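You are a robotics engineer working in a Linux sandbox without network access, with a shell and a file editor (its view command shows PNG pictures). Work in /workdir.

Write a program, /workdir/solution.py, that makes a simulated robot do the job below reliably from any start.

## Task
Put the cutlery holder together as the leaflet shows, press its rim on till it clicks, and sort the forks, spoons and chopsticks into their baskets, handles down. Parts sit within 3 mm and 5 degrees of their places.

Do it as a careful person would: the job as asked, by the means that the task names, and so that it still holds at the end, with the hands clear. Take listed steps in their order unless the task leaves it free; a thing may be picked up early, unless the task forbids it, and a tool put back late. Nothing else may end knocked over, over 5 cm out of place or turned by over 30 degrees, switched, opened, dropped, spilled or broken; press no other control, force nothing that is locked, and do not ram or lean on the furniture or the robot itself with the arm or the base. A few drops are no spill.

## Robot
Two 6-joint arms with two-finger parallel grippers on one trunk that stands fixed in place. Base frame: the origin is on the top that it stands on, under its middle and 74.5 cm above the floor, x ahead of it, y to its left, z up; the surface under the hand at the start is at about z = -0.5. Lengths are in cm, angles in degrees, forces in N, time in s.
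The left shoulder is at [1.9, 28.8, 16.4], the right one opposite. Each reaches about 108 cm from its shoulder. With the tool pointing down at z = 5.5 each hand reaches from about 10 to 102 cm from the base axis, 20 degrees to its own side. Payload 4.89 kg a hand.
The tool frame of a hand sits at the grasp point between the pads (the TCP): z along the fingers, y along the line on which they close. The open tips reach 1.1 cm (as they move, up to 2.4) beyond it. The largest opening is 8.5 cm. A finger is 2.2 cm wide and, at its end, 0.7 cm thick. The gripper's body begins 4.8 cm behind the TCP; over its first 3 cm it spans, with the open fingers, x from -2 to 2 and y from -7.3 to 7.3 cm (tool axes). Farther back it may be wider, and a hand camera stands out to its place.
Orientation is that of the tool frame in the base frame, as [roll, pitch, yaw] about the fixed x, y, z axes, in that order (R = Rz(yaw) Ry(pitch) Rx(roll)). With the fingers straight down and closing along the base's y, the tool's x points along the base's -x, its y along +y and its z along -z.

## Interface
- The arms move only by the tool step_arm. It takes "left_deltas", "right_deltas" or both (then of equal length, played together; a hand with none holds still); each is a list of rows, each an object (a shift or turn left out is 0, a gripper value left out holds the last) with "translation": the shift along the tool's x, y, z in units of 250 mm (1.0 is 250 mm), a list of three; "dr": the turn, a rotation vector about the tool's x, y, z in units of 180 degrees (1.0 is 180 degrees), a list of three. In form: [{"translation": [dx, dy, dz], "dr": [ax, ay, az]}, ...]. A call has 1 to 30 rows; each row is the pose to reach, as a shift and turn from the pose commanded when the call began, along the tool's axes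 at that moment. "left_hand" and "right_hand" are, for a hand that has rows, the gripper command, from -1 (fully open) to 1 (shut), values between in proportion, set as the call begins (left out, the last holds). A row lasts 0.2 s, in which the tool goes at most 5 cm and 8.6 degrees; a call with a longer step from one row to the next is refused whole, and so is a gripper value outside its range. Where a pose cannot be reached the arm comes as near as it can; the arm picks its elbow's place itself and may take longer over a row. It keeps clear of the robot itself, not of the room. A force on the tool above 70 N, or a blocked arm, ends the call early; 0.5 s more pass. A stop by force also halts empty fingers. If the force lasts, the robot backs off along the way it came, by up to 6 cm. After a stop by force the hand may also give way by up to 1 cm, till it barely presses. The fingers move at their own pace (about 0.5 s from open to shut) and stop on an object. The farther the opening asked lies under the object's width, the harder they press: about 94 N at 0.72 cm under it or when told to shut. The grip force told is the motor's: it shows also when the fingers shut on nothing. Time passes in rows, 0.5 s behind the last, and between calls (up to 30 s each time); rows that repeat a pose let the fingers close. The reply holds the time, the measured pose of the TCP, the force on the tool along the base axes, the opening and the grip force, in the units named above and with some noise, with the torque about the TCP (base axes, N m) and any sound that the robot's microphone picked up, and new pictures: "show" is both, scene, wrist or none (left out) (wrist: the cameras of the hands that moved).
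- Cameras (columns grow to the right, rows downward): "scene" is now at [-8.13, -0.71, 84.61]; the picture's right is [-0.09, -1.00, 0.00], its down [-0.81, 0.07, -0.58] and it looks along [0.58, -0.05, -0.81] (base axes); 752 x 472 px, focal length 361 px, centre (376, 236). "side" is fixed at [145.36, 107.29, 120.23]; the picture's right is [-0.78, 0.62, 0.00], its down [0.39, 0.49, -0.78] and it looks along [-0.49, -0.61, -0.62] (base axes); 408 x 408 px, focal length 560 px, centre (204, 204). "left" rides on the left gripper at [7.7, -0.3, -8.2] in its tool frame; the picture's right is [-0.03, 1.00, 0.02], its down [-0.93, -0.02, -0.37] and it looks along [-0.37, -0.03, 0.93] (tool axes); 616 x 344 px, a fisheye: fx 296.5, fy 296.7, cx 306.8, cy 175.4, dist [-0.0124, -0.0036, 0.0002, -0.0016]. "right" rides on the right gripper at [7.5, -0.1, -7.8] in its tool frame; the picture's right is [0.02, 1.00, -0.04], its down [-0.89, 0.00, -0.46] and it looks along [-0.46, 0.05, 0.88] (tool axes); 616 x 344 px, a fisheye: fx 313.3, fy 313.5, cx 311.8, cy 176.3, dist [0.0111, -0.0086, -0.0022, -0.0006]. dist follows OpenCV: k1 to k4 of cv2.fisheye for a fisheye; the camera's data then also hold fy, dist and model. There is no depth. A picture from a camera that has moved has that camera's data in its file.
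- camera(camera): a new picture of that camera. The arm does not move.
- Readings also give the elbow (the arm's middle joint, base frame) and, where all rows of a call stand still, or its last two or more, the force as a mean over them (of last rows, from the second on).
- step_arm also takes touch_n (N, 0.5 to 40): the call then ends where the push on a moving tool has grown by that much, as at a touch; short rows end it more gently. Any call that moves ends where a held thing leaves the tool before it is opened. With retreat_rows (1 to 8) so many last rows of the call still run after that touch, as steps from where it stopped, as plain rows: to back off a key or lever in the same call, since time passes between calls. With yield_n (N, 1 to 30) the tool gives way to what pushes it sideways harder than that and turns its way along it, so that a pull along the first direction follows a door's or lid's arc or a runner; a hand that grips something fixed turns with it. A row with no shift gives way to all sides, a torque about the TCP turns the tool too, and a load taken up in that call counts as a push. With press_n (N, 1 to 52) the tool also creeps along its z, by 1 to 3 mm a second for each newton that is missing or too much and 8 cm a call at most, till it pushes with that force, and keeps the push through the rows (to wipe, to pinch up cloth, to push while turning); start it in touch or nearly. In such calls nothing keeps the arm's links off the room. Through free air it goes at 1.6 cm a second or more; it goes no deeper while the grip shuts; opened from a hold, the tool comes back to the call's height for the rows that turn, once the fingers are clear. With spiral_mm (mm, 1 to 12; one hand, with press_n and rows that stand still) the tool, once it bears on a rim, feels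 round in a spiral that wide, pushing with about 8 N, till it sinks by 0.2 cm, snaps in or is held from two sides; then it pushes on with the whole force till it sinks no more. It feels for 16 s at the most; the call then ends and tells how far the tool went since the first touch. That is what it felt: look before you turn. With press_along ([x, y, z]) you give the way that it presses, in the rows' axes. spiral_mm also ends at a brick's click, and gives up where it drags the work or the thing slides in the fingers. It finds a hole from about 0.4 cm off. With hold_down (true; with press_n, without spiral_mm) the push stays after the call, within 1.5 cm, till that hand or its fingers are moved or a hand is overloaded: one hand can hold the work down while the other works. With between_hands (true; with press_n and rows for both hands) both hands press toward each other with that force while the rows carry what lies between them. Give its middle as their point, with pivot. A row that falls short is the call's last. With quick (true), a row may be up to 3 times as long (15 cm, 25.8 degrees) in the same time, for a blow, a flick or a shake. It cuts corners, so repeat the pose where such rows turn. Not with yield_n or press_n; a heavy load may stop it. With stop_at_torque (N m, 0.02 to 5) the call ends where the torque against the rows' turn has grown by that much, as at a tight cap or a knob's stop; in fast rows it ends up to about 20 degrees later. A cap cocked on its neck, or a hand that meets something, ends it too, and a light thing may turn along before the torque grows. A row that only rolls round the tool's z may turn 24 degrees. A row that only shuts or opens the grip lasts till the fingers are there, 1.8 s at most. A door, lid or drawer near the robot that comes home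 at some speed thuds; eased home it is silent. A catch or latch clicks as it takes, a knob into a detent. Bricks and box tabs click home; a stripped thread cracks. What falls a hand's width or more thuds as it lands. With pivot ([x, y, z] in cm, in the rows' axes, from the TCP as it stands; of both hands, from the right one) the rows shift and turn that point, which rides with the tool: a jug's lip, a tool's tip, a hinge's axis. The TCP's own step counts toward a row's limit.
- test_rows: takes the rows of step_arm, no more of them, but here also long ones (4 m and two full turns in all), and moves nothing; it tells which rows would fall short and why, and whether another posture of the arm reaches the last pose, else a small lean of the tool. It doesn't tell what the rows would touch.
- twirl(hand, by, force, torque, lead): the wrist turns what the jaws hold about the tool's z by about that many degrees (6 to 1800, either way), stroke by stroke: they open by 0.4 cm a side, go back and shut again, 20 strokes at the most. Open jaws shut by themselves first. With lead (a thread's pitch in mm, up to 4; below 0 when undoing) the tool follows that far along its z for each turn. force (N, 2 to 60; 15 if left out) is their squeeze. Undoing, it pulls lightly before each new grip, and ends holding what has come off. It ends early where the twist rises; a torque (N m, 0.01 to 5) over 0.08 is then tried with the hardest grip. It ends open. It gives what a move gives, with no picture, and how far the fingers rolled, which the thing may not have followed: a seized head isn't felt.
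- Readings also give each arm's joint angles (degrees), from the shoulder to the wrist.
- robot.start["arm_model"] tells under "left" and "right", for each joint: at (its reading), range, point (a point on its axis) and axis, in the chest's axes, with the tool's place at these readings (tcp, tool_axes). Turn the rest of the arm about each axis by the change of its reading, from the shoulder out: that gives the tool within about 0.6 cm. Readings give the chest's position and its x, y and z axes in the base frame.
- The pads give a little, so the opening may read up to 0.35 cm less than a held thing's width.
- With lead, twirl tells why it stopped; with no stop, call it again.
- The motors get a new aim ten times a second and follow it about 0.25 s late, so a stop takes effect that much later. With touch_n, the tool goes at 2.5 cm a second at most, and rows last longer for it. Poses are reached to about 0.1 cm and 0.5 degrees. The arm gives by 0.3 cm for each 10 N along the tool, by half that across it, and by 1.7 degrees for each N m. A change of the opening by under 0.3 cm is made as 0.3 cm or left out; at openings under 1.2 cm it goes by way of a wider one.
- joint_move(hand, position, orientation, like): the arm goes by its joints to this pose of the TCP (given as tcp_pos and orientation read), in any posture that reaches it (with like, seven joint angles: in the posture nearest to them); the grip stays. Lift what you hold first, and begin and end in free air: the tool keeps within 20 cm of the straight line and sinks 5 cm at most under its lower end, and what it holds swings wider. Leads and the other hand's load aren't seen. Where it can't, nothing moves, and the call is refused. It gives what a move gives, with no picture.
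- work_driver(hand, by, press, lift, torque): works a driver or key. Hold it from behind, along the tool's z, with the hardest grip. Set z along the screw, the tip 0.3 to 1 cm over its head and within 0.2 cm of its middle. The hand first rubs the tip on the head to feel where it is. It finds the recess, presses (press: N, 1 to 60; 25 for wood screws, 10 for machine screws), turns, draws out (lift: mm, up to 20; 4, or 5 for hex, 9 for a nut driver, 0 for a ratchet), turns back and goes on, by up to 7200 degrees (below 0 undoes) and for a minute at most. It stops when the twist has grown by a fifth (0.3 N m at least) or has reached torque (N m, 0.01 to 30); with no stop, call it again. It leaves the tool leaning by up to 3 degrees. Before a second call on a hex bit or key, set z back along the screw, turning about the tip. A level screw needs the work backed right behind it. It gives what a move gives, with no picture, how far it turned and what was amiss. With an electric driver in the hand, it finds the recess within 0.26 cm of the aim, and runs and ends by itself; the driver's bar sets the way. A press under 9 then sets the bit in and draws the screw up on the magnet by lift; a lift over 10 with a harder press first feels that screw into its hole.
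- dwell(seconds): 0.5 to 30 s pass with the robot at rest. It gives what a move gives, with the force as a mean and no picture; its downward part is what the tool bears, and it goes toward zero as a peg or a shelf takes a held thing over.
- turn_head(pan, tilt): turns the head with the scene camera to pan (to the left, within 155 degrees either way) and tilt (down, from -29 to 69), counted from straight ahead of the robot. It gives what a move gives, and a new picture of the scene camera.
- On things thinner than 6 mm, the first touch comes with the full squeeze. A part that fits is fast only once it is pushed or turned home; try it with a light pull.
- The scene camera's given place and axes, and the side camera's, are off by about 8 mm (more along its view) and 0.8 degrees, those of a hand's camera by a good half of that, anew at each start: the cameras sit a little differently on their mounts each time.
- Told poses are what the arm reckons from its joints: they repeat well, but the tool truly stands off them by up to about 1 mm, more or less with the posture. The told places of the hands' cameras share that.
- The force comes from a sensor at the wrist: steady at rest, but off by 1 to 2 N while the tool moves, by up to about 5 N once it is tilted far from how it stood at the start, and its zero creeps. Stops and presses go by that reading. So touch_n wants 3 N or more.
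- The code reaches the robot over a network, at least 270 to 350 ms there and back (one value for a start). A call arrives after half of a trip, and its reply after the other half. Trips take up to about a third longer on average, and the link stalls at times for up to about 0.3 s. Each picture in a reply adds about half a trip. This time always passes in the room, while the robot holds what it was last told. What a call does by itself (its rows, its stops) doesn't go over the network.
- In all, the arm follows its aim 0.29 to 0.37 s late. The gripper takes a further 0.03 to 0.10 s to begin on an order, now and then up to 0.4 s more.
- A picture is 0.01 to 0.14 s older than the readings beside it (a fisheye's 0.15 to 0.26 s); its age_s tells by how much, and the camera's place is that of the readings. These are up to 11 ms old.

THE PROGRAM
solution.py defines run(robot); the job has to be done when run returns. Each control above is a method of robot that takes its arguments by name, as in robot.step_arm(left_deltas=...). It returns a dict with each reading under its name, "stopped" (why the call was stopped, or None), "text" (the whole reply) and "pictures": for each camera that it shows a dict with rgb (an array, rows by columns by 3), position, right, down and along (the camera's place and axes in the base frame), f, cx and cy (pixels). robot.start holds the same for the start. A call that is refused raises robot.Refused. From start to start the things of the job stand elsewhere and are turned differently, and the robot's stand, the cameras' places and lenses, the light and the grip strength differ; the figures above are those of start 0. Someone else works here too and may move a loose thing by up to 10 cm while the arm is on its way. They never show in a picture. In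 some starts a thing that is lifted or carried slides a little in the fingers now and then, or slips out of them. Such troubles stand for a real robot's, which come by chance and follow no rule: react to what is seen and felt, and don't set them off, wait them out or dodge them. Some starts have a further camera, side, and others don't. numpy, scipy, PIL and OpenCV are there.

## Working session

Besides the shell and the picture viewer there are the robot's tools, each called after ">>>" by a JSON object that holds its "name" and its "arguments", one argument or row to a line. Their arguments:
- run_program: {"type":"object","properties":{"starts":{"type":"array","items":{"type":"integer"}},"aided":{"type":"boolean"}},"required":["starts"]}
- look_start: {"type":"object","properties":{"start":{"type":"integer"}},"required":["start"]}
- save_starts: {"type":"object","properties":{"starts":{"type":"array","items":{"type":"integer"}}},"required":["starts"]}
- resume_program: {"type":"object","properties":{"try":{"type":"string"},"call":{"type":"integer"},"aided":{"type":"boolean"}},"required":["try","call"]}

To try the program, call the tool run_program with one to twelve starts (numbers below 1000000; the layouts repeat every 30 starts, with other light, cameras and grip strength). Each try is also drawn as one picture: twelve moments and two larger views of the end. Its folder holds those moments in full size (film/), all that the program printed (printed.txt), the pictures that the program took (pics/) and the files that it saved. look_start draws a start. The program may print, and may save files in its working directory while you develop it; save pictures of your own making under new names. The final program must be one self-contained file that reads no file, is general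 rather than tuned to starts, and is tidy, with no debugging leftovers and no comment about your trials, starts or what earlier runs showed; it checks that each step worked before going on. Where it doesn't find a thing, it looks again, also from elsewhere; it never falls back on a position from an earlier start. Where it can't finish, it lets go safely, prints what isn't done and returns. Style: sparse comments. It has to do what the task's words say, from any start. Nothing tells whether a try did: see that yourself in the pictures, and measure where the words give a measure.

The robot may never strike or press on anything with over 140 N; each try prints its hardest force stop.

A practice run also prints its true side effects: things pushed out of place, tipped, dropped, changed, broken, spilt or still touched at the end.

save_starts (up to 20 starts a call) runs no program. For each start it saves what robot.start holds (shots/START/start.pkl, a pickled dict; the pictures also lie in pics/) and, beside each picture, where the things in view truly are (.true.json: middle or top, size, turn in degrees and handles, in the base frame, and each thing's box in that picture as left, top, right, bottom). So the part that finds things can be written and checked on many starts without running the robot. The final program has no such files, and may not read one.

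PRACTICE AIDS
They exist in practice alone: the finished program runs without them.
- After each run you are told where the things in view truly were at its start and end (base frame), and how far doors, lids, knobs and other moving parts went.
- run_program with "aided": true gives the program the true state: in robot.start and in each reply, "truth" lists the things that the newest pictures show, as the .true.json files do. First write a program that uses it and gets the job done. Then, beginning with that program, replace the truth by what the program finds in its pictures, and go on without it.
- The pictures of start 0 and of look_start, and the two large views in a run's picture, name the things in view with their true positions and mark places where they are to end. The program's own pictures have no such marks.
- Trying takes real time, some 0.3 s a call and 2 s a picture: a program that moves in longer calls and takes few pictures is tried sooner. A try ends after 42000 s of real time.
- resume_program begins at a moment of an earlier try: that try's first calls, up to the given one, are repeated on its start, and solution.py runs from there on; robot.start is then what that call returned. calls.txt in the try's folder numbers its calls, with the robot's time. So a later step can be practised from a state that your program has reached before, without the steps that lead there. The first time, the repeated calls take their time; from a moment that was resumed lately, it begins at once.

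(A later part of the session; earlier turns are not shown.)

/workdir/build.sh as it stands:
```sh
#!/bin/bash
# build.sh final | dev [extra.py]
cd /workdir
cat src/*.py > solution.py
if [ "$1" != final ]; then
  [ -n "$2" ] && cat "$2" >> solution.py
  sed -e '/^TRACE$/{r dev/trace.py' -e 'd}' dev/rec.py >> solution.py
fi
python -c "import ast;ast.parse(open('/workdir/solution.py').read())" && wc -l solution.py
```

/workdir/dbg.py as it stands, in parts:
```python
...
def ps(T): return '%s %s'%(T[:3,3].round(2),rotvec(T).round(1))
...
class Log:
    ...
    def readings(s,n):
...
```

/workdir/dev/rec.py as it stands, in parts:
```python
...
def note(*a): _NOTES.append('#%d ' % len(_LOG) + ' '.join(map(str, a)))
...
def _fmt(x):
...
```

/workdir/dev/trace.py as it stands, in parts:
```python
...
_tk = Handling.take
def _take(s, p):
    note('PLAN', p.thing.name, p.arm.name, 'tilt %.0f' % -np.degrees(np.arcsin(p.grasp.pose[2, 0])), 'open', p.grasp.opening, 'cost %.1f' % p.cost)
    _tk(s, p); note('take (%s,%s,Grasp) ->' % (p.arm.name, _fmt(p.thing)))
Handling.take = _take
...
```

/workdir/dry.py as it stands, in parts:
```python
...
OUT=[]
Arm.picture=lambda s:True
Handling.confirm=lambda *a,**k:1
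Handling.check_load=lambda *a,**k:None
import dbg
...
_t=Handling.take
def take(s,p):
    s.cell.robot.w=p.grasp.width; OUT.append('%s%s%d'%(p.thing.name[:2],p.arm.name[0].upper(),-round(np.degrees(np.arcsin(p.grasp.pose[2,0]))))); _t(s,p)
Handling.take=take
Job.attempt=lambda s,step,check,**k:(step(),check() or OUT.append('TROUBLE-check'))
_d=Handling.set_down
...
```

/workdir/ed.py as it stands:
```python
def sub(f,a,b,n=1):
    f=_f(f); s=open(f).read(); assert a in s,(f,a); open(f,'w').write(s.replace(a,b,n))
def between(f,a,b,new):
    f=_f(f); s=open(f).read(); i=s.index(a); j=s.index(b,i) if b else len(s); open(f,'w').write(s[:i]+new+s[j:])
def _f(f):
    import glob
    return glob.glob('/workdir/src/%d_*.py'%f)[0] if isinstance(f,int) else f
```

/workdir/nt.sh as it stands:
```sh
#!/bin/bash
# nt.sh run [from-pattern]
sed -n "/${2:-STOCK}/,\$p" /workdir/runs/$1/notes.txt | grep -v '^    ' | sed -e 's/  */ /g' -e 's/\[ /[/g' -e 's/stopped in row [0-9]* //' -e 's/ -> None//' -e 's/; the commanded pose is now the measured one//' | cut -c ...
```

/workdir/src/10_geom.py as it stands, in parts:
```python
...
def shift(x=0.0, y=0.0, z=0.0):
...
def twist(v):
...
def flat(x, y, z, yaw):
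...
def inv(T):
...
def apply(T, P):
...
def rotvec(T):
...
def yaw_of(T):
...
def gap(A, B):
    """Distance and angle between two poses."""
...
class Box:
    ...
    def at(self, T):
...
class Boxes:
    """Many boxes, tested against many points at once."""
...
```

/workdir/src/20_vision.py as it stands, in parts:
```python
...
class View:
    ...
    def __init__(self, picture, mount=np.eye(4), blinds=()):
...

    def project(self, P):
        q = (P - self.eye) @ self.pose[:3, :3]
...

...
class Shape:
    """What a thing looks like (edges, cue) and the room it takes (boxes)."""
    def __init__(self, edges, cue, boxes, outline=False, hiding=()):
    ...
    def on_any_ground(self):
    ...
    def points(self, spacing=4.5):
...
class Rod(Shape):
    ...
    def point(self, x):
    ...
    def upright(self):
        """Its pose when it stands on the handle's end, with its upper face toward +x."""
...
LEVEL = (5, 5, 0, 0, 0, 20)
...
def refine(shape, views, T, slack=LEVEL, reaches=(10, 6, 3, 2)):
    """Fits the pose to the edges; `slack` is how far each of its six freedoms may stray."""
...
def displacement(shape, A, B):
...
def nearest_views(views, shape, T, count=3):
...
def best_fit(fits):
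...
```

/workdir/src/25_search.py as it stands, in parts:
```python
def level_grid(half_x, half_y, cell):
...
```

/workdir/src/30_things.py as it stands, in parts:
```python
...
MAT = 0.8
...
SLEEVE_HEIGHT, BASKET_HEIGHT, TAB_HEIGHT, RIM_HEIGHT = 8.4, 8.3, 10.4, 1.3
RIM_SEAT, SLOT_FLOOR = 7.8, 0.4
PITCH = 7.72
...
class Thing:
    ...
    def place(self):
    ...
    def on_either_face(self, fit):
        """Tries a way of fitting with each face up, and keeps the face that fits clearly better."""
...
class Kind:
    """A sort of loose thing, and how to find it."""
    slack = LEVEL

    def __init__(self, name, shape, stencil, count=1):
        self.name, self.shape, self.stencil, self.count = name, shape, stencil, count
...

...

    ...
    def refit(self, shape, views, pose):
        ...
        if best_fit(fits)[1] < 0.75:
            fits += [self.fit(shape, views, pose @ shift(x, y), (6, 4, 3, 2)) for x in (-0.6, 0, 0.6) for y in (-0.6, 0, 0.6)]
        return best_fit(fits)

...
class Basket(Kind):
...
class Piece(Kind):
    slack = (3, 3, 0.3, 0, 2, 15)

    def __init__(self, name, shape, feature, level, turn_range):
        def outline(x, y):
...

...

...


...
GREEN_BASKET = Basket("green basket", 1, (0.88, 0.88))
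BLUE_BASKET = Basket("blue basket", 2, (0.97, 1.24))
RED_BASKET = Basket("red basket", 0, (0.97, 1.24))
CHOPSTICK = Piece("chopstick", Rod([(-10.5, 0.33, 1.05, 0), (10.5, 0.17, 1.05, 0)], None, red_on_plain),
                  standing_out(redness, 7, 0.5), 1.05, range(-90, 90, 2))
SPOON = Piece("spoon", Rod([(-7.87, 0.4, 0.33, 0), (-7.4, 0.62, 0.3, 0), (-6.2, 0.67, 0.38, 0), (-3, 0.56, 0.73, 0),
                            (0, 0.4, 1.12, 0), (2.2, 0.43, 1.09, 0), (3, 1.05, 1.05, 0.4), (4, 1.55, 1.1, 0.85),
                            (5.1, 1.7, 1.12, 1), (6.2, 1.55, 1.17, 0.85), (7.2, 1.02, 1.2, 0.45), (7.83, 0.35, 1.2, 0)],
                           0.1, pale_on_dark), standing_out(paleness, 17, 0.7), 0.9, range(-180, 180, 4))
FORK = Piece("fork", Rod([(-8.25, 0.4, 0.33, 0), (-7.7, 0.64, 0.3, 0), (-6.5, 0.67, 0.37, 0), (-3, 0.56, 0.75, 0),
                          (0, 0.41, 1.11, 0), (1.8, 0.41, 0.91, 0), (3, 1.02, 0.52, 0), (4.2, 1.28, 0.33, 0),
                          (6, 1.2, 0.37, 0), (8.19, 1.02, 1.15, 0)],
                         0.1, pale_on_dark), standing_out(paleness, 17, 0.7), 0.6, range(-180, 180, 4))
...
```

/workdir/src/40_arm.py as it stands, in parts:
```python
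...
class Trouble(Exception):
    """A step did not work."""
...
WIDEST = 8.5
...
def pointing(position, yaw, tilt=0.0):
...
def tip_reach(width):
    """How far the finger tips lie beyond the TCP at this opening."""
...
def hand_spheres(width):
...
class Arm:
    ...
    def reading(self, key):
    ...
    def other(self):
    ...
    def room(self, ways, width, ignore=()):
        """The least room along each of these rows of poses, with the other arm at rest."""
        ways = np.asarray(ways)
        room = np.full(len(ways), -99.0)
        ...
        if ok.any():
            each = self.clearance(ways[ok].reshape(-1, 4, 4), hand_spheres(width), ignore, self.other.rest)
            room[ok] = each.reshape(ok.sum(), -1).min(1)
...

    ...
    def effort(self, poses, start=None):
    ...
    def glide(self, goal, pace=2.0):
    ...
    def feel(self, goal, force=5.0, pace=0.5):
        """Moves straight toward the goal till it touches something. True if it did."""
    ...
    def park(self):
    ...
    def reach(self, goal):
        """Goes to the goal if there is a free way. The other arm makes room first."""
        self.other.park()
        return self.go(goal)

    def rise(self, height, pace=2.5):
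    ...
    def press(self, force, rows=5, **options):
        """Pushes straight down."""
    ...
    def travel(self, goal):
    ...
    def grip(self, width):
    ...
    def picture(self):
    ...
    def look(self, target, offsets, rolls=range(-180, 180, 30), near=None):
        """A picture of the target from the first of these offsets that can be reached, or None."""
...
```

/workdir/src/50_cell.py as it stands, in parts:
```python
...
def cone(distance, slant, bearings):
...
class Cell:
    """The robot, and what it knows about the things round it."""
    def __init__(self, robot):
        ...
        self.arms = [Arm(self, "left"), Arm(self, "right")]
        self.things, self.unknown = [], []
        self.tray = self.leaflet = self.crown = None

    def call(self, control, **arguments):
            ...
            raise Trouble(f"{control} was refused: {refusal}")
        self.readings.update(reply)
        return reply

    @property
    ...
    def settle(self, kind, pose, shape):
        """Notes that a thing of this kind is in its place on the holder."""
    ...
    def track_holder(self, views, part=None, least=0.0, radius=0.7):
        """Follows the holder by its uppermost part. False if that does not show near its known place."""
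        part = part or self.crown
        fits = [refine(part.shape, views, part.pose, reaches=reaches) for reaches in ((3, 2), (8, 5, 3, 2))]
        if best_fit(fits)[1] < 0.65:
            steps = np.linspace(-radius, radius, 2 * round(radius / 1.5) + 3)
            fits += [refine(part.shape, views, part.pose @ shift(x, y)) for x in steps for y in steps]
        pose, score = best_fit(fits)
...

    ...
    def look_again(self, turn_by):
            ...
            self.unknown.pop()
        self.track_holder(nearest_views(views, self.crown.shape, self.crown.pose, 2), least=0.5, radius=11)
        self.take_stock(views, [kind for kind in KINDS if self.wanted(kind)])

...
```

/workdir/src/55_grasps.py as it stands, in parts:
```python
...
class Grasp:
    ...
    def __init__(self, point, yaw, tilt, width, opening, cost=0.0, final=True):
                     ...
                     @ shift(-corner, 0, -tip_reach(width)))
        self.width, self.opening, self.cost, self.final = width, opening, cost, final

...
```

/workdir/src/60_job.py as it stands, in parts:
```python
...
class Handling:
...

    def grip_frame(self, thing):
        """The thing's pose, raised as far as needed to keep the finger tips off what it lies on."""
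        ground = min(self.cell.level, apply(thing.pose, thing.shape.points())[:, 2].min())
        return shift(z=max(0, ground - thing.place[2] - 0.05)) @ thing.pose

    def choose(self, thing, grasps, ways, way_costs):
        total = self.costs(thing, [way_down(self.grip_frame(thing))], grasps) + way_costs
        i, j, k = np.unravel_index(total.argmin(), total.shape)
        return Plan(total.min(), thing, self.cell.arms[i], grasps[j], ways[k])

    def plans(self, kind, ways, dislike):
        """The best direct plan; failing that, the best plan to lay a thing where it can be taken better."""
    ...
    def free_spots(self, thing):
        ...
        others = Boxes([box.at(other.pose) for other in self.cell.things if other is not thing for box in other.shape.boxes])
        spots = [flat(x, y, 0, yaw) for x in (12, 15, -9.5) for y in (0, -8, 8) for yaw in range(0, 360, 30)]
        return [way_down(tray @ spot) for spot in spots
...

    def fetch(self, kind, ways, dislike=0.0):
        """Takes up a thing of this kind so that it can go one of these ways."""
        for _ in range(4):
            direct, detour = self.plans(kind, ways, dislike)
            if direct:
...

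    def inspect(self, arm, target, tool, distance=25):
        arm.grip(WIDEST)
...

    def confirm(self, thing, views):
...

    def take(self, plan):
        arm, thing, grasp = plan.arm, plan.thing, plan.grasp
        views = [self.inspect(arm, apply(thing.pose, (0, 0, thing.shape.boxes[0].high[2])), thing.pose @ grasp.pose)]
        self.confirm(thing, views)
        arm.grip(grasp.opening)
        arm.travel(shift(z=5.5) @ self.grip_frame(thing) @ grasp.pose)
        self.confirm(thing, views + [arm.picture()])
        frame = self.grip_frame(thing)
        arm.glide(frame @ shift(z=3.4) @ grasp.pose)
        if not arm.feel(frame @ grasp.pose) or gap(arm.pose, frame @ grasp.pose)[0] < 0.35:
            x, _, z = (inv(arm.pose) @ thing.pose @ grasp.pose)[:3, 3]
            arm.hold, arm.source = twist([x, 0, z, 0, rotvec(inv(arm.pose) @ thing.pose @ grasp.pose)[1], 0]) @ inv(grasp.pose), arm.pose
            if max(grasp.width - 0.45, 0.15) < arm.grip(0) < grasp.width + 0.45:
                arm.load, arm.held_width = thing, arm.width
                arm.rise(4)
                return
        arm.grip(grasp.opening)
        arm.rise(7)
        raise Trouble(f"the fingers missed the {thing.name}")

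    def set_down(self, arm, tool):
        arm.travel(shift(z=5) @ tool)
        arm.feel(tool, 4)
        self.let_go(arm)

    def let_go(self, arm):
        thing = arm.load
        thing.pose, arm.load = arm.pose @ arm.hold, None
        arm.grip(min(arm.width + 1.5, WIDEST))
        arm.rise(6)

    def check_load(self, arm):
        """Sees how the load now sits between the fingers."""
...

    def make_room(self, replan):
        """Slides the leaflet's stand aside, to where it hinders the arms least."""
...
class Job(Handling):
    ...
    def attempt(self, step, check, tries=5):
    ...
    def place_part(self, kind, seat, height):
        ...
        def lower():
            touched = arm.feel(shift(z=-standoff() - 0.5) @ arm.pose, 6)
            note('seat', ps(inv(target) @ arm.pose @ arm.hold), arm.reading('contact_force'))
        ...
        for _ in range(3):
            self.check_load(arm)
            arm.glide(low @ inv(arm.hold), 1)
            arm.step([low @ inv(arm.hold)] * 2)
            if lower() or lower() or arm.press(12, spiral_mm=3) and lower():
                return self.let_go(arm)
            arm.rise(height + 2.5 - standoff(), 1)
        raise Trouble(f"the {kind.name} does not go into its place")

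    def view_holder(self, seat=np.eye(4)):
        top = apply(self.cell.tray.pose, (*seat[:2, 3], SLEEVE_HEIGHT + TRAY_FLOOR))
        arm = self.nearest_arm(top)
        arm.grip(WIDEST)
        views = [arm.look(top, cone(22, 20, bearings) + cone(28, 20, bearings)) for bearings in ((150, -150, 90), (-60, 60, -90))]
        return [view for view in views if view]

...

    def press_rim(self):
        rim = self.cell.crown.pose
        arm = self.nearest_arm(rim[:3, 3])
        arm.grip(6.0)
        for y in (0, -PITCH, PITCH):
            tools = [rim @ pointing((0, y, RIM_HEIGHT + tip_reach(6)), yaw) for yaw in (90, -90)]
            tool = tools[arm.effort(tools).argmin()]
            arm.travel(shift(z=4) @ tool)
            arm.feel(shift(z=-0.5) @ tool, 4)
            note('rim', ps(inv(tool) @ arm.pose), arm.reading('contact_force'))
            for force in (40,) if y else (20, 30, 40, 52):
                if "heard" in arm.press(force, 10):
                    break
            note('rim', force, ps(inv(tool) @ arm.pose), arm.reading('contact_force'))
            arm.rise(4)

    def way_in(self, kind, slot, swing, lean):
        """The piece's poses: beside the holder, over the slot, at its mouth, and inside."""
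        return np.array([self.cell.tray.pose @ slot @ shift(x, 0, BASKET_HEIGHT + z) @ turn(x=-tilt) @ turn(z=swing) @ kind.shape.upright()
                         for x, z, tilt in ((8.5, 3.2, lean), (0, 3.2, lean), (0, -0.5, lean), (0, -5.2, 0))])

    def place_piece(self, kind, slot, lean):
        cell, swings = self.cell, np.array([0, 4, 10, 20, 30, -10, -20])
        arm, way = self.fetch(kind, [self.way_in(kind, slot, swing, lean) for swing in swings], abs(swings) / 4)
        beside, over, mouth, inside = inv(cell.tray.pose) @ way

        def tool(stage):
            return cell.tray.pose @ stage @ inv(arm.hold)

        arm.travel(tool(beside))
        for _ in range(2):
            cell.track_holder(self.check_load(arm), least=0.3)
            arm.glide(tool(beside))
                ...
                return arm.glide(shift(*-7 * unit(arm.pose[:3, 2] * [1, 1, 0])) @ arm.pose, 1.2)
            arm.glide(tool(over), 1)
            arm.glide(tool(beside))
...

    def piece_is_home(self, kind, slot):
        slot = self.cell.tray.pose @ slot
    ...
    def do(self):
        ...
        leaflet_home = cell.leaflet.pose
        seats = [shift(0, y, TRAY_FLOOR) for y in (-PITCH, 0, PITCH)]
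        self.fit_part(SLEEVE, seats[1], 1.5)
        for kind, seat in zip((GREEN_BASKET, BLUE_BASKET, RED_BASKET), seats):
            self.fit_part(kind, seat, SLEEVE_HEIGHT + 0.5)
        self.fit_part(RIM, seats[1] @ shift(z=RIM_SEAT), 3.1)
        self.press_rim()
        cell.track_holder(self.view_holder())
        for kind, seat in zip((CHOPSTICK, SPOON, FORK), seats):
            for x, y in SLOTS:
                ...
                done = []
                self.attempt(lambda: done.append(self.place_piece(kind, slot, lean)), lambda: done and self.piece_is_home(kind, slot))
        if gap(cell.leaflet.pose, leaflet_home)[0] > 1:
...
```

```bash
cd /workdir && python - <<'E'
from ed import *
sub(30,'''            fits += [self.fit(shape, views, pose @ shift(x, y), (6, 4, 3, 2)) for x in (-0.6, 0, 0.6) for y in (-0.6, 0, 0.6)]
''','''            fits += [self.fit(shape, views, pose @ change, (6, 4, 3, 2)) for change in self.second_thoughts]
''')
sub(30,'''    slack = LEVEL
''','''    slack = LEVEL
    second_thoughts = [shift(x, y) for x in (-0.6, 0, 0.6) for y in (-0.6, 0, 0.6)]
''')
sub(30,'''    slack = (3, 3, 0.3, 0, 2, 15)
''','''    slack = (3, 3, 0.3, 0, 2, 15)
    second_thoughts = [flat(x, 0, z, yaw) for x in (-0.6, 0, 0.6) for z in (-MAT, 0, MAT) for yaw in (0, 180)]
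''')
# arms
sub(40,'''        """The least room along each of these rows of poses, with the other arm at rest."""
''','''        """The least room along each of these rows of poses, with the other arm at rest unless it holds something."""
''')
sub(40,"hand_spheres(width), ignore, self.other.rest)","hand_spheres(width), ignore, None if self.other.load else self.other.rest)")
sub(40,'''        self.other.park()
        return''','''        if not self.other.load:
            self.other.park()
        return''')
sub(20,'''    def project(self, P):''','''    def behind(self, boxes):
        view = copy.copy(self)
        view.blinds = Boxes([*self.blinds.boxes, *boxes])
        return view

    def project(self, P):''')
sub(50,'''        self.readings.update(reply)
''','''        self.readings.update(reply)
        self.sounds += str(reply.get("heard", ""))
''')
sub(50,"self.things, self.unknown = [], []","self.things, self.unknown, self.sounds = [], [], \"\"")
sub(50,'''        part = part or self.crown
''','''        part = part or self.crown
        pieces = [(thing.shape, thing.pose) for thing in self.things if thing.placed and isinstance(thing.kind, Piece)]
        pieces += [(arm.load.shape, arm.pose @ arm.hold) for arm in self.arms if arm.load]
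        views = [view.behind([box.at(pose) for shape, pose in pieces for box in shape.boxes]) for view in views]
''')
sub(50,'''        self.track_holder(nearest_views(views, self.crown.shape, self.crown.pose, 2), least=0.5, radius=11)
''','''        if not self.track_holder(nearest_views(views, self.crown.shape, self.crown.pose, 2), least=0.5, radius=11):
            raise Trouble("the holder was not found")
''')
between(60,'    def grip_frame','    def choose','''    def grip_frame(self, thing):
        """The thing's pose, raised as far as needed to keep the finger tips off what it lies on."""
        ground = self.cell.level
        if apply(thing.pose, thing.shape.points())[:, 2].min() < ground - 0.6 * MAT:
            ground -= MAT
        return shift(z=max(0, ground - thing.place[2])) @ thing.pose

''')
sub(60,"spots = [flat(x, y, 0, yaw) for","spots = [flat(x, y, -points[:, 2].min(), yaw) for")
between(60,'''        for _ in range(4):
            direct, detour''','''    def inspect''','''        for _ in range(5):
            direct, detour = self.plans(kind, ways, dislike)
            if not (direct or detour):
                self.make_room(lambda: min(self.plans(kind, ways, dislike)))
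            elif self.take(direct or detour):
                if direct:
                    return direct.arm, direct.way
                self.set_down(detour.arm, detour.way[-1] @ detour.grasp.pose)
        raise Trouble(f"the {kind.name} is out of reach")

''')
between(60,'    def take(self','    def set_down','''    def take(self, plan):
        """False if a close look shows that the thing lies otherwise than the plan has it."""
        arm, thing, grasp = plan.arm, plan.thing, plan.grasp
        expected = thing.pose
        views = [self.inspect(arm, apply(thing.pose, (0, 0, thing.shape.boxes[0].high[2])), thing.pose @ grasp.pose)]
        self.confirm(thing, views)
        if displacement(thing.shape, expected, thing.pose) > 2.5:
            return False
        arm.grip(grasp.opening)
        arm.travel(shift(z=5.5) @ self.grip_frame(thing) @ grasp.pose)
        self.confirm(thing, views + [arm.picture()])
        if displacement(thing.shape, expected, thing.pose) > 2.5:
            return False
        tool = self.grip_frame(thing) @ grasp.pose
        arm.glide(shift(*3.4 * thing.pose[:3, 2]) @ tool)
        if not arm.feel(tool, 5, 0.4) and isinstance(thing.kind, Piece):
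            if apply(thing.pose, thing.shape.point(grasp.point[0]))[2] < self.grip_frame(thing)[2, 3] + 0.6:
                arm.feel(shift(z=-0.4) @ tool, 3, 0.1)
        if gap(arm.pose, tool)[0] < 0.7:
            error = inv(arm.pose) @ thing.pose @ grasp.pose
            arm.hold, arm.source = twist([error[0, 3], 0, error[2, 3], 0, rotvec(error)[1], 0]) @ inv(grasp.pose), arm.pose
            if max(grasp.width - 0.45, 0.26) < arm.grip(0) < grasp.width + 0.45:
                arm.load, arm.held_width = thing, arm.width
                arm.rise(4)
                return True
        arm.grip(grasp.opening)
        arm.rise(7)
        raise Trouble(f"the fingers missed the {thing.name}")

''')
sub(55,"        self.width, self.opening, self.cost, self.final = width, opening, cost, final","        self.point, self.width, self.opening, self.cost, self.final = point, width, opening, cost, final")
sub(60,'''        arm.travel(shift(z=5) @ tool)
        arm.feel(tool, 4)
''','''        if sum(gap(arm.pose, shift(z=4) @ tool)) > 2:
            arm.travel(shift(z=4) @ tool)
        arm.feel(tool, 4, 0.25)
''')
between(60,'    def check_load','    def make_room','''    def view_load(self, arm):
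        """A part shows well to the hand's own camera; a piece only from the side, to the other hand's."""
        if not isinstance(arm.load.kind, Piece):
            return [arm.picture()]
        watcher, middle = arm.other, (arm.pose @ arm.hold)[:3, 3]
        watcher.grip(WIDEST)
        views = [watcher.look(middle, [offset for far, slant in ((22, 65), (25, 50), (32, 60), (34, 40))
                                       for offset in cone(far, slant, arm.linkage.inward * np.array(bearings))])
                 for bearings in ((125, 140, 110), (85, 70, 55))]
        if not watcher.park() or not any(views):
            raise Trouble(f"the {arm.load.name} in the hand cannot be seen")
        return [view for view in views if view]

    def check_load(self, arm):
        """Sees how the load now sits between the fingers."""
        views, thing, pose = self.view_load(arm), arm.load, arm.pose @ arm.hold
        slack = (1, 0.1, 0.5, 1, 8, 0.5) if abs(arm.hold[1, 1]) > 0.7 else (0.1, 1, 1, 5, 0.3, 0.3)

        def fit(face):
            fits = [refine(face.on_any_ground(), views, pose, slack, reaches) for reaches in ((4, 3, 2), (9, 6, 3, 2), (16, 10, 6, 3, 2))]
            if best_fit(fits)[1] < 0.7:
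                slides = [twist([x, 0, z + 1, 0, pitch, 0]) @ shift(z=-1) for x in (-0.7, 0, 0.7) for z in (-0.7, 0, 0.7) for pitch in range(-24, 25, 8)]
                fits += [refine(face.on_any_ground(), views, arm.pose @ slide @ arm.hold, slack) for slide in slides]
            return best_fit(fits)

        seen, score = thing.on_either_face(fit)
        note('load', thing.name, ps(inv(pose) @ seen), '%.2f' % score, len(views), thing.kind.faces.index(thing.shape))
        if score < 0.45:
            raise Trouble(f"the {thing.name} is not in the hand as it was")
        if displacement(thing.shape, pose, seen) > 0.25:
            arm.hold = inv(arm.pose) @ seen

''')
sub(60,"arm.feel(shift(z=-standoff() - 0.5) @ arm.pose, 6)","arm.feel(shift(z=-standoff() - 0.5) @ arm.pose, 6, 0.35)")
between(60,'    def press_rim','    def way_in','''    def press_rim(self):
        """Presses on each cross bar, harder and harder till the rim has clicked."""
        arm = self.nearest_arm(self.cell.crown.place)
        arm.grip(0)
        for y in (-PITCH / 2, PITCH / 2):
            tools = [self.cell.crown.pose @ pointing((0, y, RIM_HEIGHT + tip_reach(0)), yaw) for yaw in (0, 90, 180, 270)]
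            tool = tools[(arm.effort(tools) + 999 * (arm.room([[shift(z=3) @ tool] for tool in tools], 0) < 0)).argmin()]
            arm.travel(shift(z=3) @ tool)
            if not arm.feel(shift(z=-0.6) @ tool, 4, 0.25) or gap(arm.pose, tool)[0] > 0.45:
                arm.rise(4)
                raise Trouble("the rim was not felt where it was seen")
            note('rim', ps(inv(tool) @ arm.pose), arm.reading('contact_force'))
            for force in (25, 35, 45, 52):
                arm.press(force, 10)
                if self.rim_has_clicked():
                    break
            note('rim', force, ps(inv(tool) @ arm.pose), arm.reading('contact_force'))
            arm.rise(3)

    def rim_has_clicked(self):
        return "snap" in self.cell.sounds or "click" in self.cell.sounds

''')
sub(60,'''            return cell.tray.pose @ stage @ inv(arm.hold)
''','''            return cell.tray.pose @ stage @ arm.load.shape.upright() @ inv(arm.hold)
''')
sub(60,"inside = inv(cell.tray.pose) @ way","inside = inv(cell.tray.pose) @ way @ inv(kind.shape.upright())")
between(60,'''            cell.track_holder(self.check_load(arm), least=0.3)''','''            arm.glide(tool(over), 1)''','''            self.check_load(arm)
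            arm.glide(tool(beside))
            if not cell.track_holder([arm.picture()], least=0.3):
                raise Trouble("the holder is not where it was")
            arm.glide(tool(over))
            if not arm.feel(tool(mouth), 4, 0.25):
                arm.feel(tool(inside), 4, 0.25)
            note('in', (arm.pose - tool(inside))[:3, 3], arm.reading('contact_force'), arm.width)
            if gap(arm.pose, tool(inside))[0] < 1.5:
                cell.things.remove(arm.load)
                arm.load = None
                arm.grip(arm.width + 0.8)
                return arm.glide(arm.pose @ shift(z=-9), 1.2)
''')
between(60,'    def piece_is_home','    def do(','''    def piece_is_home(self, kind, slot, basket):
        """Looks whether the holder stands, and something not of the basket's colour fills the slot's mouth."""
        cell, mouth = self.cell, slot @ shift(z=BASKET_HEIGHT)
        target = (cell.tray.pose @ mouth)[:3, 3]
        arm = self.nearest_arm(target)
        arm.grip(WIDEST)
        view = arm.look(target, [offset for far in (27, 32) for slant in (20, 12, 4) for offset in cone(far, slant, [yaw_of(cell.tray.pose)])])
        if not view or not cell.track_holder([view], least=0.3):
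            raise Trouble("the holder is not where it was")
        rgb = view.sample(view.project(apply(cell.tray.pose @ mouth, level_grid(0.7, 0.7, 0.1))))
        filled = (np.delete(rgb, basket.channel, -1)[..., 0] > 0.8 * rgb[..., basket.channel] + 6).mean()
        note('stands', kind.name, ps(cell.tray.pose), slot[:2, 3], '%.2f' % filled)
        half = (0.3, 0.3) if kind is CHOPSTICK else (0.5, 1.2)
        room = Box((-half[0], -half[1], 0), (*half, np.ptp(kind.shape.spine[:, 0]) + SLOT_FLOOR))
        cell.settle(kind, cell.tray.pose @ slot, Shape([], None, [room]))
        return True

''')
sub(60,"for kind, seat in zip((CHOPSTICK, SPOON, FORK), seats):","for kind, basket, seat in zip((CHOPSTICK, SPOON, FORK), baskets, seats):")
sub(60,"        for kind, seat in zip((GREEN_BASKET, BLUE_BASKET, RED_BASKET), seats):","        for kind, seat in zip(baskets, seats):")
sub(60,"        seats = [shift","        baskets = GREEN_BASKET, BLUE_BASKET, RED_BASKET\n        seats = [shift")
sub(60,"self.piece_is_home(kind, slot))","self.piece_is_home(kind, slot, basket))")
sub(60,"        self.press_rim()\n","        self.attempt(self.press_rim, self.rim_has_clicked, 3)\n")
sub('dry.py',"Arm.picture=lambda s:True","""class FV:
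    project=lambda s,p:p
    sample=lambda s,p:np.full(p.shape,200.)
Arm.picture=lambda s:FV()
Cell.track_holder=lambda *a,**k:True
Kind.sits_at=Basket.sits_at=lambda s,v,p:len(v)>0
_fe=Arm.feel
def fe(s,g,force=5,pace=.5):
    if force==6 and s.load: _fe(s,shift(z=.5)@g); return True
    if traceback.extract_stack()[-2].name=='press_rim': _fe(s,shift(z=.6)@g); return True
    return _fe(s,g,force,pace)
Arm.feel=fe""")
sub('dry.py',"Handling.check_load=lambda *a,**k:None","def cl(s,arm):\n    if len(s.view_load(arm))==1 and isinstance(arm.load.kind,Piece): OUT[-1]+='!'\nHandling.check_load=cl")
E
grep -n "class Boxes" -A12 src/10_geom.py; cat dry.sh
```

```text
94:class Boxes:
95-    """Many boxes, tested against many points at once."""
96-
97-    def __init__(self, boxes):
98-        self.back = np.array([shift(*-(box.low + box.high) / 2) @ inv(box.pose) for box in boxes]).reshape(-1, 4, 4)
99-        self.half = np.array([(box.high - box.low) / 2 for box in boxes]).reshape(-1, 3, 1)
100-
101-    def local(self, P):
102-        return self.back[:, :3, :3] @ P.reshape(-1, 3).T + self.back[:, :3, 3:]
103-
104-    def distances(self, P):
105-        d = abs(self.local(P)) - self.half
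106-        return (np.linalg.norm(np.maximum(d, 0), axis=1) + np.minimum(d.max(1), 0)).reshape(-1, *P.shape[:-1])
#!/bin/bash
export OMP_NUM_THREADS=1 OPENBLAS_NUM_THREADS=1; cd /workdir
echo ${@:-$(seq 0 29)} | xargs -n 1 -P 2 timeout 250 python dry.py | sort -n > v/dry.txt
grep -c . v/dry.txt; grep -E 'TROUBLE|HIT|LIMIT' v/dry.txt | sed -E 's/^([0-9]+) .*( [^ ]+ [^ ]+ \[from)/\1 ..\2/' | cut -c1-400
grep -oE '^[0-9]+|SLIDE[^ ]*|cpu.*' v/dry.txt | tr '\n' ' '
```

```bash
cd /workdir && python - <<'E'
from ed import *
sub(10,'''    def __init__(self, boxes):
''','''    def __init__(self, boxes):
        self.boxes = boxes
''')
E
timeout 560 ./dry.sh 1 4 5 6 29 2 2>&1 | tail -8 | cut -c1-300; cut -c1-260 v/dry.txt
```

```text
6
1 slR0 slR0 slR0 slR0 slR0 TROUBLE the sleeve is out of reach ['fit_part', '<lambda>', '<lambda>', 'place_part', 'fetch'] | 77s cpu 0
2 slR0 slR0 slR0 slR0 slR0 TROUBLE the sleeve is out of reach ['fit_part', '<lambda>', '<lambda>', 'place_part', 'fetch'] | 79s cpu 0
4 slR0 slR0 slR0 slR0 slR0 TROUBLE the sleeve is out of reach ['fit_part', '<lambda>', '<lambda>', 'place_part', 'fetch'] | 79s cpu 0
5 slL0 slL0 slL0 slL0 slL0 TROUBLE the sleeve is out of reach ['fit_part', '<lambda>', '<lambda>', 'place_part', 'fetch'] | 77s cpu 0
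6 slR0 slR0 slR0 slR0 slR0 TROUBLE the sleeve is out of reach ['fit_part', '<lambda>', '<lambda>', 'place_part', 'fetch'] | 80s cpu 0
29 slL0 slL0 slL0 slL0 slL0 TROUBLE the sleeve is out of reach ['fit_part', '<lambda>', '<lambda>', 'place_part', 'fetch'] | 81s cpu 0
1 cpu 0 2 cpu 0 4 cpu 0 5 cpu 0 6 cpu 0 29 cpu 0 
1 slR0 slR0 slR0 slR0 slR0 TROUBLE the sleeve is out of reach ['fit_part', '<lambda>', '<lambda>', 'place_part', 'fetch'] | 77s cpu 0
2 slR0 slR0 slR0 slR0 slR0 TROUBLE the sleeve is out of reach ['fit_part', '<lambda>', '<lambda>', 'place_part', 'fetch'] | 79s cpu 0
4 slR0 slR0 slR0 slR0 slR0 TROUBLE the sleeve is out of reach ['fit_part', '<lambda>', '<lambda>', 'place_part', 'fetch'] | 79s cpu 0
5 slL0 slL0 slL0 slL0 slL0 TROUBLE the sleeve is out of reach ['fit_part', '<lambda>', '<lambda>', 'place_part', 'fetch'] | 77s cpu 0
6 slR0 slR0 slR0 slR0 slR0 TROUBLE the sleeve is out of reach ['fit_part', '<lambda>', '<lambda>', 'place_part', 'fetch'] | 80s cpu 0
29 slL0 slL0 slL0 slL0 slL0 TROUBLE the sleeve is out of reach ['fit_part', '<lambda>', '<lambda>', 'place_part', 'fetch'] | 81s cpu 0
```

```bash
cd /workdir && python - <<'E'
from ed import *
sub('dry.py',"; _t(s,p)","; return _t(s,p)")
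sub('dev/trace.py',"    _tk(s, p); note('take (%s,%s,Grasp) ->' % (p.arm.name, _fmt(p.thing)))","    r = _tk(s, p); note('take (%s,%s,Grasp) ->' % (p.arm.name, _fmt(p.thing)) if r else 'REPLAN'); return r")
E
timeout 560 ./dry.sh 1 4 5 6 29 2 >/dev/null 2>&1; cut -c1-300 v/dry.txt
```

```text
(no output)
```

```bash
cd /workdir && cat > prof.py <<'E'
import sys,signal,cProfile,pstats
sys.argv=['dry.py']+sys.argv[1:]
def h(*a): raise KeyboardInterrupt
signal.signal(signal.SIGALRM,h); signal.alarm(60)
pr=cProfile.Profile(); G={'__name__':'x'}
try: pr.enable(); exec(open('dry.py').read(),G)
except KeyboardInterrupt: print(G['OUT'])
pr.disable(); pstats.Stats(pr).sort_stats('cumtime').print_stats(16)
E
OMP_NUM_THREADS=1 python prof.py 1 2>&1 | grep -v '^$' | cut -c1-170 | tail -22
```

```text
Traceback (most recent call last):
  File "/workdir/prof.py", line 6, in <module>
    try: pr.enable(); exec(open('dry.py').read(),G)
                      ~~~~^^^^^^^^^^^^^^^^^^^^^^^^^
  File "<string>", line 62, in <module>
  File "/workdir/src/60_job.py", line 391, in do
    self.attempt(self.press_rim, self.rim_has_clicked, 3)
    ~~~~~~~~~~~~^^^^^^^^^^^^^^^^^^^^^^^^^^^^^^^^^^^^^^^^^
TypeError: <lambda>() takes 3 positional arguments but 4 were given
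```

```bash
cd /workdir && sed -i 's/step,check,\*\*k:/step,check,*a,**k:/' dry.py; timeout 560 ./dry.sh 1 4 5 6 29 2 2>&1 >/dev/null | tail -3; cut -c1-300 v/dry.txt
```

```text
1 slR0 grR0 blL0 reR-20 riR0 chL-55 chL-55 chR12>chR-55 chR12>chR-55 spL25 spL25 spR-12>spL45 SLIDE+6 spR-55 foL35 foL-55 foR-55 foR0>foL45 SLIDE-6 | 1192s cpu 17
2 slR0 grR-50 blR0 reL0 riR0 chR45 chL-55 chL-55 chR0>chL-55 spL25 spL-35 spR0>spL45 spR0>spL35 foL25 foL25 foR0>foL35 SLIDE+11 foR0>foL45 SLIDE-11 | 1217s cpu 16
4 slR0 grL0 blL20 reR0 riR0 chR-55 chL-55 chL-55 chR-25>chR-55 spL-45 spR-55 spR-55 spL-25 foL25 foL-55 foR0>foL45 SLIDE+6 foR-45 SLIDE-6 | 1124s cpu 11
5 slL0 grL0 blR0 reL20 riL0 chR45 chL35 chL-55 chR12>chL45 spL-25 spL-45 spR12>spL35 spR12>spL35 foL-25 foL-55 foR0>foL35 foR0>foL35 | 1147s cpu 13
6 slR0 grL-35 blR0 reR0 riL0 chR25 chR25 chR25 chL25>chR35 spR-25 spR-35 spR25 spR-12>spR45 foR-45>foL-55 foR-55! foR0>foR45 SLIDE-11 foL25 SLIDE+11 | 1160s cpu 17
29 slL0 grL0 blL0 SLIDE+11 reR0 riR0 chR25 chR25 chR35 chR25 spR25 spR-25 spR25 spR25 foR25 foL45 foR-35 foL0>foR35 SLIDE-11 | 1027s cpu 11
```

```bash
cd /workdir && ./build.sh dev
```

```text
1695 solution.py
```

>>> {"name": "run_program", "arguments": {
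  "starts": [31,35,36]
}}

```text
start 31: the program ran to its end; ended at 1964 s after 778 calls; force stops 0; side effects: none; picture: runs/019_start31/film.png
truly, at the start (base frame, cm): steel sleeve middle [59.6, -2.8, 4.6], turned -87.0 degrees; green chopstick basket middle [32.3, -36.6, 5.6], turned -70.0 degrees; red chopstick middle [45.5, -34.5, 1.4], turned -91.0 degrees; red chopstick middle [41.4, -35.1, 1.4], turned -86.0 degrees; red chopstick middle [42.3, 27.8, 1.4], turned 92.0 degrees; red chopstick middle [38.9, 27.7, 1.4], turned 91.0 degrees; blue spoon basket middle [53.4, 41.7, 5.6], turned 123.0 degrees; cream spoon middle [58.9, -37.4, 0.9], turned 11.0 degrees; cream spoon middle [57.5, -24.9, 0.9], turned 169.0 degrees; cream spoon middle [53.2, 15.1, 0.9], turned 13.0 degrees; cream spoon middle [55.8, 27.8, 0.9], turned 168.0 degrees; red fork basket middle [34.5, -46.7, 5.6], turned -163.0 degrees; cream fork middle [57.1, -44.9, 1.0], turned -22.0 degrees; cream fork middle [56.9, -30.7, 1.0], turned -6.0 degrees; cream fork middle [52.8, 22.7, 1.0], turned 177.0 degrees; cream fork middle [51.6, 33.4, 1.0], turned 19.0 degrees
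truly, at the end (base frame, cm): steel sleeve middle [45.0, -3.2, 5.2], turned -88.0 degrees; green chopstick basket middle [45.3, -10.9, 6.2], turned 92.0 degrees; red chopstick middle [46.7, -12.6, 12.0], turned -177.0 degrees; red chopstick middle [46.6, -8.9, 12.0], turned -177.0 degrees; red chopstick middle [44.0, -12.6, 12.0], turned 104.0 degrees; red chopstick middle [43.8, -9.3, 12.0], turned -177.0 degrees; blue spoon basket middle [45.1, -3.2, 6.2], turned 92.0 degrees; cream spoon middle [45.6, -1.3, 9.2], turned -180.0 degrees; cream spoon middle [45.8, -4.9, 9.2], turned -177.0 degrees; cream spoon middle [42.7, -1.4, 9.2], turned -178.0 degrees; cream spoon middle [42.9, -5.6, 9.2], turned -156.0 degrees; red fork basket middle [44.6, 4.6, 6.2], turned 92.0 degrees; cream fork middle [35.8, -11.6, 1.0], turned -87.0 degrees; cream fork middle [45.3, 2.9, 9.6], turned -179.0 degrees; cream fork middle [42.4, 2.2, 9.6], turned -155.0 degrees; cream fork middle [42.3, 6.2, 9.6], turned -173.0 degrees
retry: the spoon does not go into its slot
retry: the fork does not go into its slot
retry: the fingers missed the fork
retry: the fingers missed the fork
retry: the fingers missed the fork
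retry: the holder was not found
retry: the holder was not found
<run_path>.Trouble: the holder was not found
real 2066 s, cpu 99 s

start 35: the program ran to its end; ended at 1763 s after 688 calls; force stops 0; side effects: none; picture: runs/019_start35/film.png
truly, at the start (base frame, cm): steel sleeve middle [63.4, 6.9, 4.3], turned -101.0 degrees; green chopstick basket middle [34.8, 28.2, 5.3], turned -71.0 degrees; red chopstick middle [49.3, -27.8, 1.2], turned -92.0 degrees; red chopstick middle [45.4, -27.5, 1.2], turned 89.0 degrees; red chopstick middle [44.4, 34.9, 1.2], turned 86.0 degrees; red chopstick middle [40.9, 35.1, 1.2], turned -86.0 degrees; blue spoon basket middle [37.9, -20.2, 5.3], turned -100.0 degrees; cream spoon middle [62.0, -31.4, 0.7], turned 8.0 degrees; cream spoon middle [61.6, -18.9, 0.7], turned 10.0 degrees; cream spoon middle [58.0, 22.8, 0.7], turned -2.0 degrees; cream spoon middle [56.1, 33.2, 0.7], turned 0.0 degrees; red fork basket middle [35.4, -45.3, 4.9], turned -39.0 degrees; cream fork middle [60.6, -35.1, 0.7], turned -174.0 degrees; cream fork middle [59.9, -24.1, 0.7], turned 5.0 degrees; cream fork middle [55.3, 27.3, 0.7], turned -3.0 degrees; cream fork middle [53.5, 41.6, 0.7], turned 38.0 degrees
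truly, at the end (base frame, cm): steel sleeve middle [47.6, 3.6, 4.9], turned -86.0 degrees; green chopstick basket middle [48.0, -4.2, 5.9], turned -87.0 degrees; red chopstick middle [49.6, -5.8, 11.7], turned -164.0 degrees; red chopstick middle [49.7, -2.3, 11.7], turned 3.0 degrees; red chopstick middle [46.5, -2.3, 11.7], turned -164.0 degrees; red chopstick middle [47.0, -6.0, 11.7], turned 6.0 degrees; blue spoon basket middle [47.6, 3.6, 5.9], turned -87.0 degrees; cream spoon middle [55.7, 3.2, 5.7], turned 19.0 degrees; cream spoon middle [48.3, 1.7, 9.0], turned -165.0 degrees; cream spoon middle [45.1, 5.7, 9.0], turned 165.0 degrees; cream spoon middle [46.2, 1.3, 9.0], turned -99.0 degrees; red fork basket middle [47.0, 11.3, 5.9], turned -86.0 degrees; cream fork middle [47.5, 13.2, 9.4], turned 174.0 degrees; cream fork middle [47.6, 10.0, 9.3], turned 167.0 degrees; cream fork middle [44.5, 13.0, 9.3], turned -176.0 degrees; cream fork middle [45.3, 8.7, 9.4], turned -130.0 degrees
retry: no rim was found
retry: the chopstick slipped out of the fingers
retry: the fork is not where it was
retry: the fork is not where it was
retry: there is no room to work
real 1800 s, cpu 113 s

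start 36: the program ran to its end; ended at 1831 s after 717 calls; force stops 0; side effects: none; picture: runs/019_start36/film.png
truly, at the start (base frame, cm): steel sleeve middle [58.4, -9.1, 4.5], turned 88.0 degrees; green chopstick basket middle [34.1, 35.5, 5.5], turned -48.0 degrees; red chopstick middle [39.3, -29.8, 1.4], turned 82.0 degrees; red chopstick middle [35.6, -29.0, 1.4], turned 85.0 degrees; red chopstick middle [45.7, 33.5, 1.4], turned 77.0 degrees; red chopstick middle [42.2, 32.9, 1.4], turned -95.0 degrees; blue spoon basket middle [30.5, -24.6, 5.5], turned 91.0 degrees; cream spoon middle [51.4, -35.7, 0.9], turned 2.0 degrees; cream spoon middle [53.5, -23.3, 0.9], turned -8.0 degrees; cream spoon middle [57.4, 20.8, 0.9], turned -15.0 degrees; cream spoon middle [55.4, 29.4, 0.9], turned -8.0 degrees; red fork basket middle [29.3, -35.4, 5.5], turned -89.0 degrees; cream fork middle [47.9, -41.1, 0.9], turned -8.0 degrees; cream fork middle [49.6, -29.4, 0.9], turned -5.0 degrees; cream fork middle [57.0, 24.7, 0.9], turned -5.0 degrees; cream fork middle [59.4, 41.3, 0.9], turned 179.0 degrees
truly, at the end (base frame, cm): steel sleeve middle [43.2, 1.6, 5.1], turned 84.0 degrees; green chopstick basket middle [42.4, -6.1, 6.1], turned 84.0 degrees; red chopstick middle [41.2, -4.2, 11.9], turned -176.0 degrees; red chopstick middle [43.7, -8.0, 11.9], turned -176.0 degrees; red chopstick middle [44.0, -4.5, 11.9], turned -176.0 degrees; red chopstick middle [40.8, -7.7, 11.9], turned -176.0 degrees; blue spoon basket middle [43.2, 1.6, 6.1], turned 84.0 degrees; cream spoon middle [41.1, 3.4, 9.2], turned -177.0 degrees; cream spoon middle [40.7, -0.4, 9.2], turned -166.0 degrees; cream spoon middle [43.7, 0.3, 9.2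], turned 153.0 degrees; cream spoon middle [44.1, 3.8, 9.2], turned 155.0 degrees; red fork basket middle [43.9, 9.3, 6.1], turned 85.0 degrees; cream fork middle [41.9, 11.5, 9.6], turned 166.0 degrees; cream fork middle [41.6, 7.1, 9.6], turned -151.0 degrees; cream fork middle [44.3, 7.0, 9.5], turned -170.0 degrees; cream fork middle [44.8, 10.9, 9.6], turned 173.0 degrees
retry: the sleeve is not where it was
retry: the chopstick slipped out of the fingers
retry: the chopstick slipped out of the fingers
retry: the chopstick is not where it was
retry: the spoon slipped out of the fingers
real 1910 s, cpu 127 s
```

```bash
cd /workdir && cat > ev.sh <<'E'
#!/bin/bash
# ev.sh run [before]: what led to each retry
./nt.sh $1 | grep -v "touch$\|STOCK\|File\|Traceback\|left the tool$" | grep -B${2:-3} "RETRY" | sed -e 's/(View\(,View\)*)//' -e 's/TROUBLE.*/T/' -e 's/,Grasp) ->//' -e 's/chopstick/ch/' | cut -c1-${3:-100}
E
chmod +x ev.sh; ./ev.sh 019_start31 5; for s in 35 36; do echo "== $s"; ./ev.sh 019_start$s 3; done
```

```text
#388 holder [0.06 -0.01 0. ][0. 0. -0.1] 0.84
#390 in [-0.08 1.19 5.13] [0. 1.2 1.8] 1.01
#397 load spoon [-0.02 -0.02 -0.01][0.1 -0.2 -0.1] 0.53 2 0
#399 holder [0.06 -0.03 0. ][0. 0. -0.1] 0.83
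#401 in [-0.04 1.22 5.13] [0.7 1. 1.2] 1.01
#403 RETRY the spoon does not go into its slot
--
#605 holder [0.13 0.22 0. ][0. 0. -0.2] 0.68
#607 in [0.02 -0.12 4.76] [0.9 -1.1 0.8] 0.88
#614 load fork [0.02 -0. 0.02][-0.6 -0.1 0. ] 0.50 2 0
#616 holder [0.1 0.23 0. ][0. 0. -0.3] 0.67
#619 in [0.07 -0.06 4.6 ] [1.3 -1.1 -0.3] 0.88
#621 RETRY the fork does not go into its slot
--
#689 confirm (fork[35.74 -11.44 0.28][-0. 0.2 -87.1],) -> 0.74
#691 TEXT the left forearm leant on something, up to 51 N / hardest press of base, trunk or arm so f
#692 TEXT the left forearm leant on something, up to 51 N / hardest press of base, trunk or arm so f
#693 TEXT the left forearm leant on something, up to 82 N / hardest press of base, trunk or arm so f
#694 TEXT the left forearm leant on something, up to 16 N / hardest press of base, trunk or arm so f
#694 RETRY the fingers missed the fork
--
#718 TEXT hardest press of base, trunk or arm so far: 82 N / stops so far: 1
#719 TEXT the left forearm leant on something, up to 43 N / hardest press of base, trunk or arm so f
#720 TEXT the left forearm leant on something, up to 43 N / hardest press of base, trunk or arm so f
#721 TEXT the left forearm leant on something, up to 80 N / hardest press of base, trunk or arm so f
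#722 TEXT hardest press of base, trunk or arm so far: 82 N / stops so far: 2
#722 RETRY the fingers missed the fork
--
#745 TEXT hardest press of base, trunk or arm so far: 82 N / stops so far: 2
#746 TEXT the left forearm leant on something, up to 45 N / hardest press of base, trunk or arm so f
#747 TEXT the left forearm leant on something, up to 44 N / hardest press of base, trunk or arm so f
#748 TEXT the left forearm leant on something, up to 76 N / hardest press of base, trunk or arm so f
#749 TEXT the left forearm leant on something, up to 17 N / hardest press of base, trunk or arm so f
#749 RETRY the fingers missed the fork
--
#758 TEXT hardest press of base, trunk or arm so far: 82 N / stops so far: 3
#759 TEXT hardest press of base, trunk or arm so far: 82 N / stops so far: 3
#761 TEXT hardest press of base, trunk or arm so far: 82 N / stops so far: 3
#763 TEXT hardest press of base, trunk or arm so far: 82 N / stops so far: 3
#764 holder [-2.49 0.04 0. ][0. 0. -0.1] 0.52
#764 RETRY the holder was not found
--
#772 TEXT hardest press of base, trunk or arm so far: 82 N / stops so far: 3
#773 TEXT hardest press of base, trunk or arm so far: 82 N / stops so far: 3
#775 TEXT hardest press of base, trunk or arm so far: 82 N / stops so far: 3
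#777 TEXT hardest press of base, trunk or arm so far: 82 N / stops so far: 3
#778 holder [-1.29 -0.87 0. ][0. 0. 0.3] 0.50
#778 RETRY the holder was not found
== 35
#144 seat [0.08 0.01 -0.11][-0.1 -0. 0.1] [0.7 0.8 0.7]
#151 holder [-0.05 0.07 0. ][0. 0. -0.4] 0.74
#151 sits red basket 0.82
#151 RETRY no rim was found
--
#322 confirm (ch[59.83 -3.78 -0.64][-0. -0.3 93.4],) -> 0.66
#326 shut left 0.53
#327 LOST ch 0.0 [59.7 -1.92 6.4 ][97.6 102.8 -40.6]
#327 RETRY the ch slipped out of the fingers
--
#571 set_down (right,[58.98 12.81 2.31][-130.6 123.9 0. ])
#571 PLAN fork left tilt 35 open 2.6 cost 2.5
#575 confirm (fork[59.11 12.23 1.08][-0.4 0.2 93.1],) T
#575 RETRY the fork is not where it was
--
#629 set_down (right,[58.98 12.81 2.31][123.9 130.6 -0. ])
#629 PLAN fork left tilt 25 open 2.6 cost 3.9
#633 confirm (fork[59. 12.11 1.24][-0. 0.2 93.1],) T
#633 RETRY the fork is not where it was
#647 holder [0. -0.1 0. ][0. 0. 0.1] 0.56
#647 RETRY there is no room to work
== 36
#57 PLAN sleeve right tilt 0 open 8.5 cost 0.9
#60 confirm (sleeve[58.27 -9.09 0.17][0. 0. -2.3],) -> 0.78
#62 confirm (sleeve[58.27 -9.09 0.17][0. 0. -2.3],) T
#62 RETRY the sleeve is not where it was
--
#223 shut right 0.53
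#224 take (right,ch[35.49 -28.89 0.36][0.1 -0.1 85.2]
#225 LOST ch 0.0 [43.29 -19.27 11.96][-71.8 -140.3 38.4]
#225 RETRY the ch slipped out of the fingers
--
#249 TEXT the right forearm leant on something, up to 13 N
#249 shut right 0.53
#250 LOST ch 0.0 [42.03 31.14 6.86][-101.5 110.9 33. ]
#250 RETRY the ch slipped out of the fingers
--
#318 stands ch [43.25 1.56 0.17][0. 0. -5.5] [-1.45 -5.92] 0.19
#318 PLAN ch right tilt 25 open 2.6 cost 5.0
#320 confirm (ch[39.31 -21.86 0.54][-4.8 3.6 105.1],) T
#320 RETRY the ch is not where it was
--
#409 confirm (spoon[53.42 -23.25 0.05][0.1 0.8 -7.7],) -> 0.84
#412 shut right 1.0
#413 LOST spoon 0.0 [54.88 -23.47 6.95][-173.7 11.9 39.8]
#413 RETRY the spoon slipped out of the fingers
```

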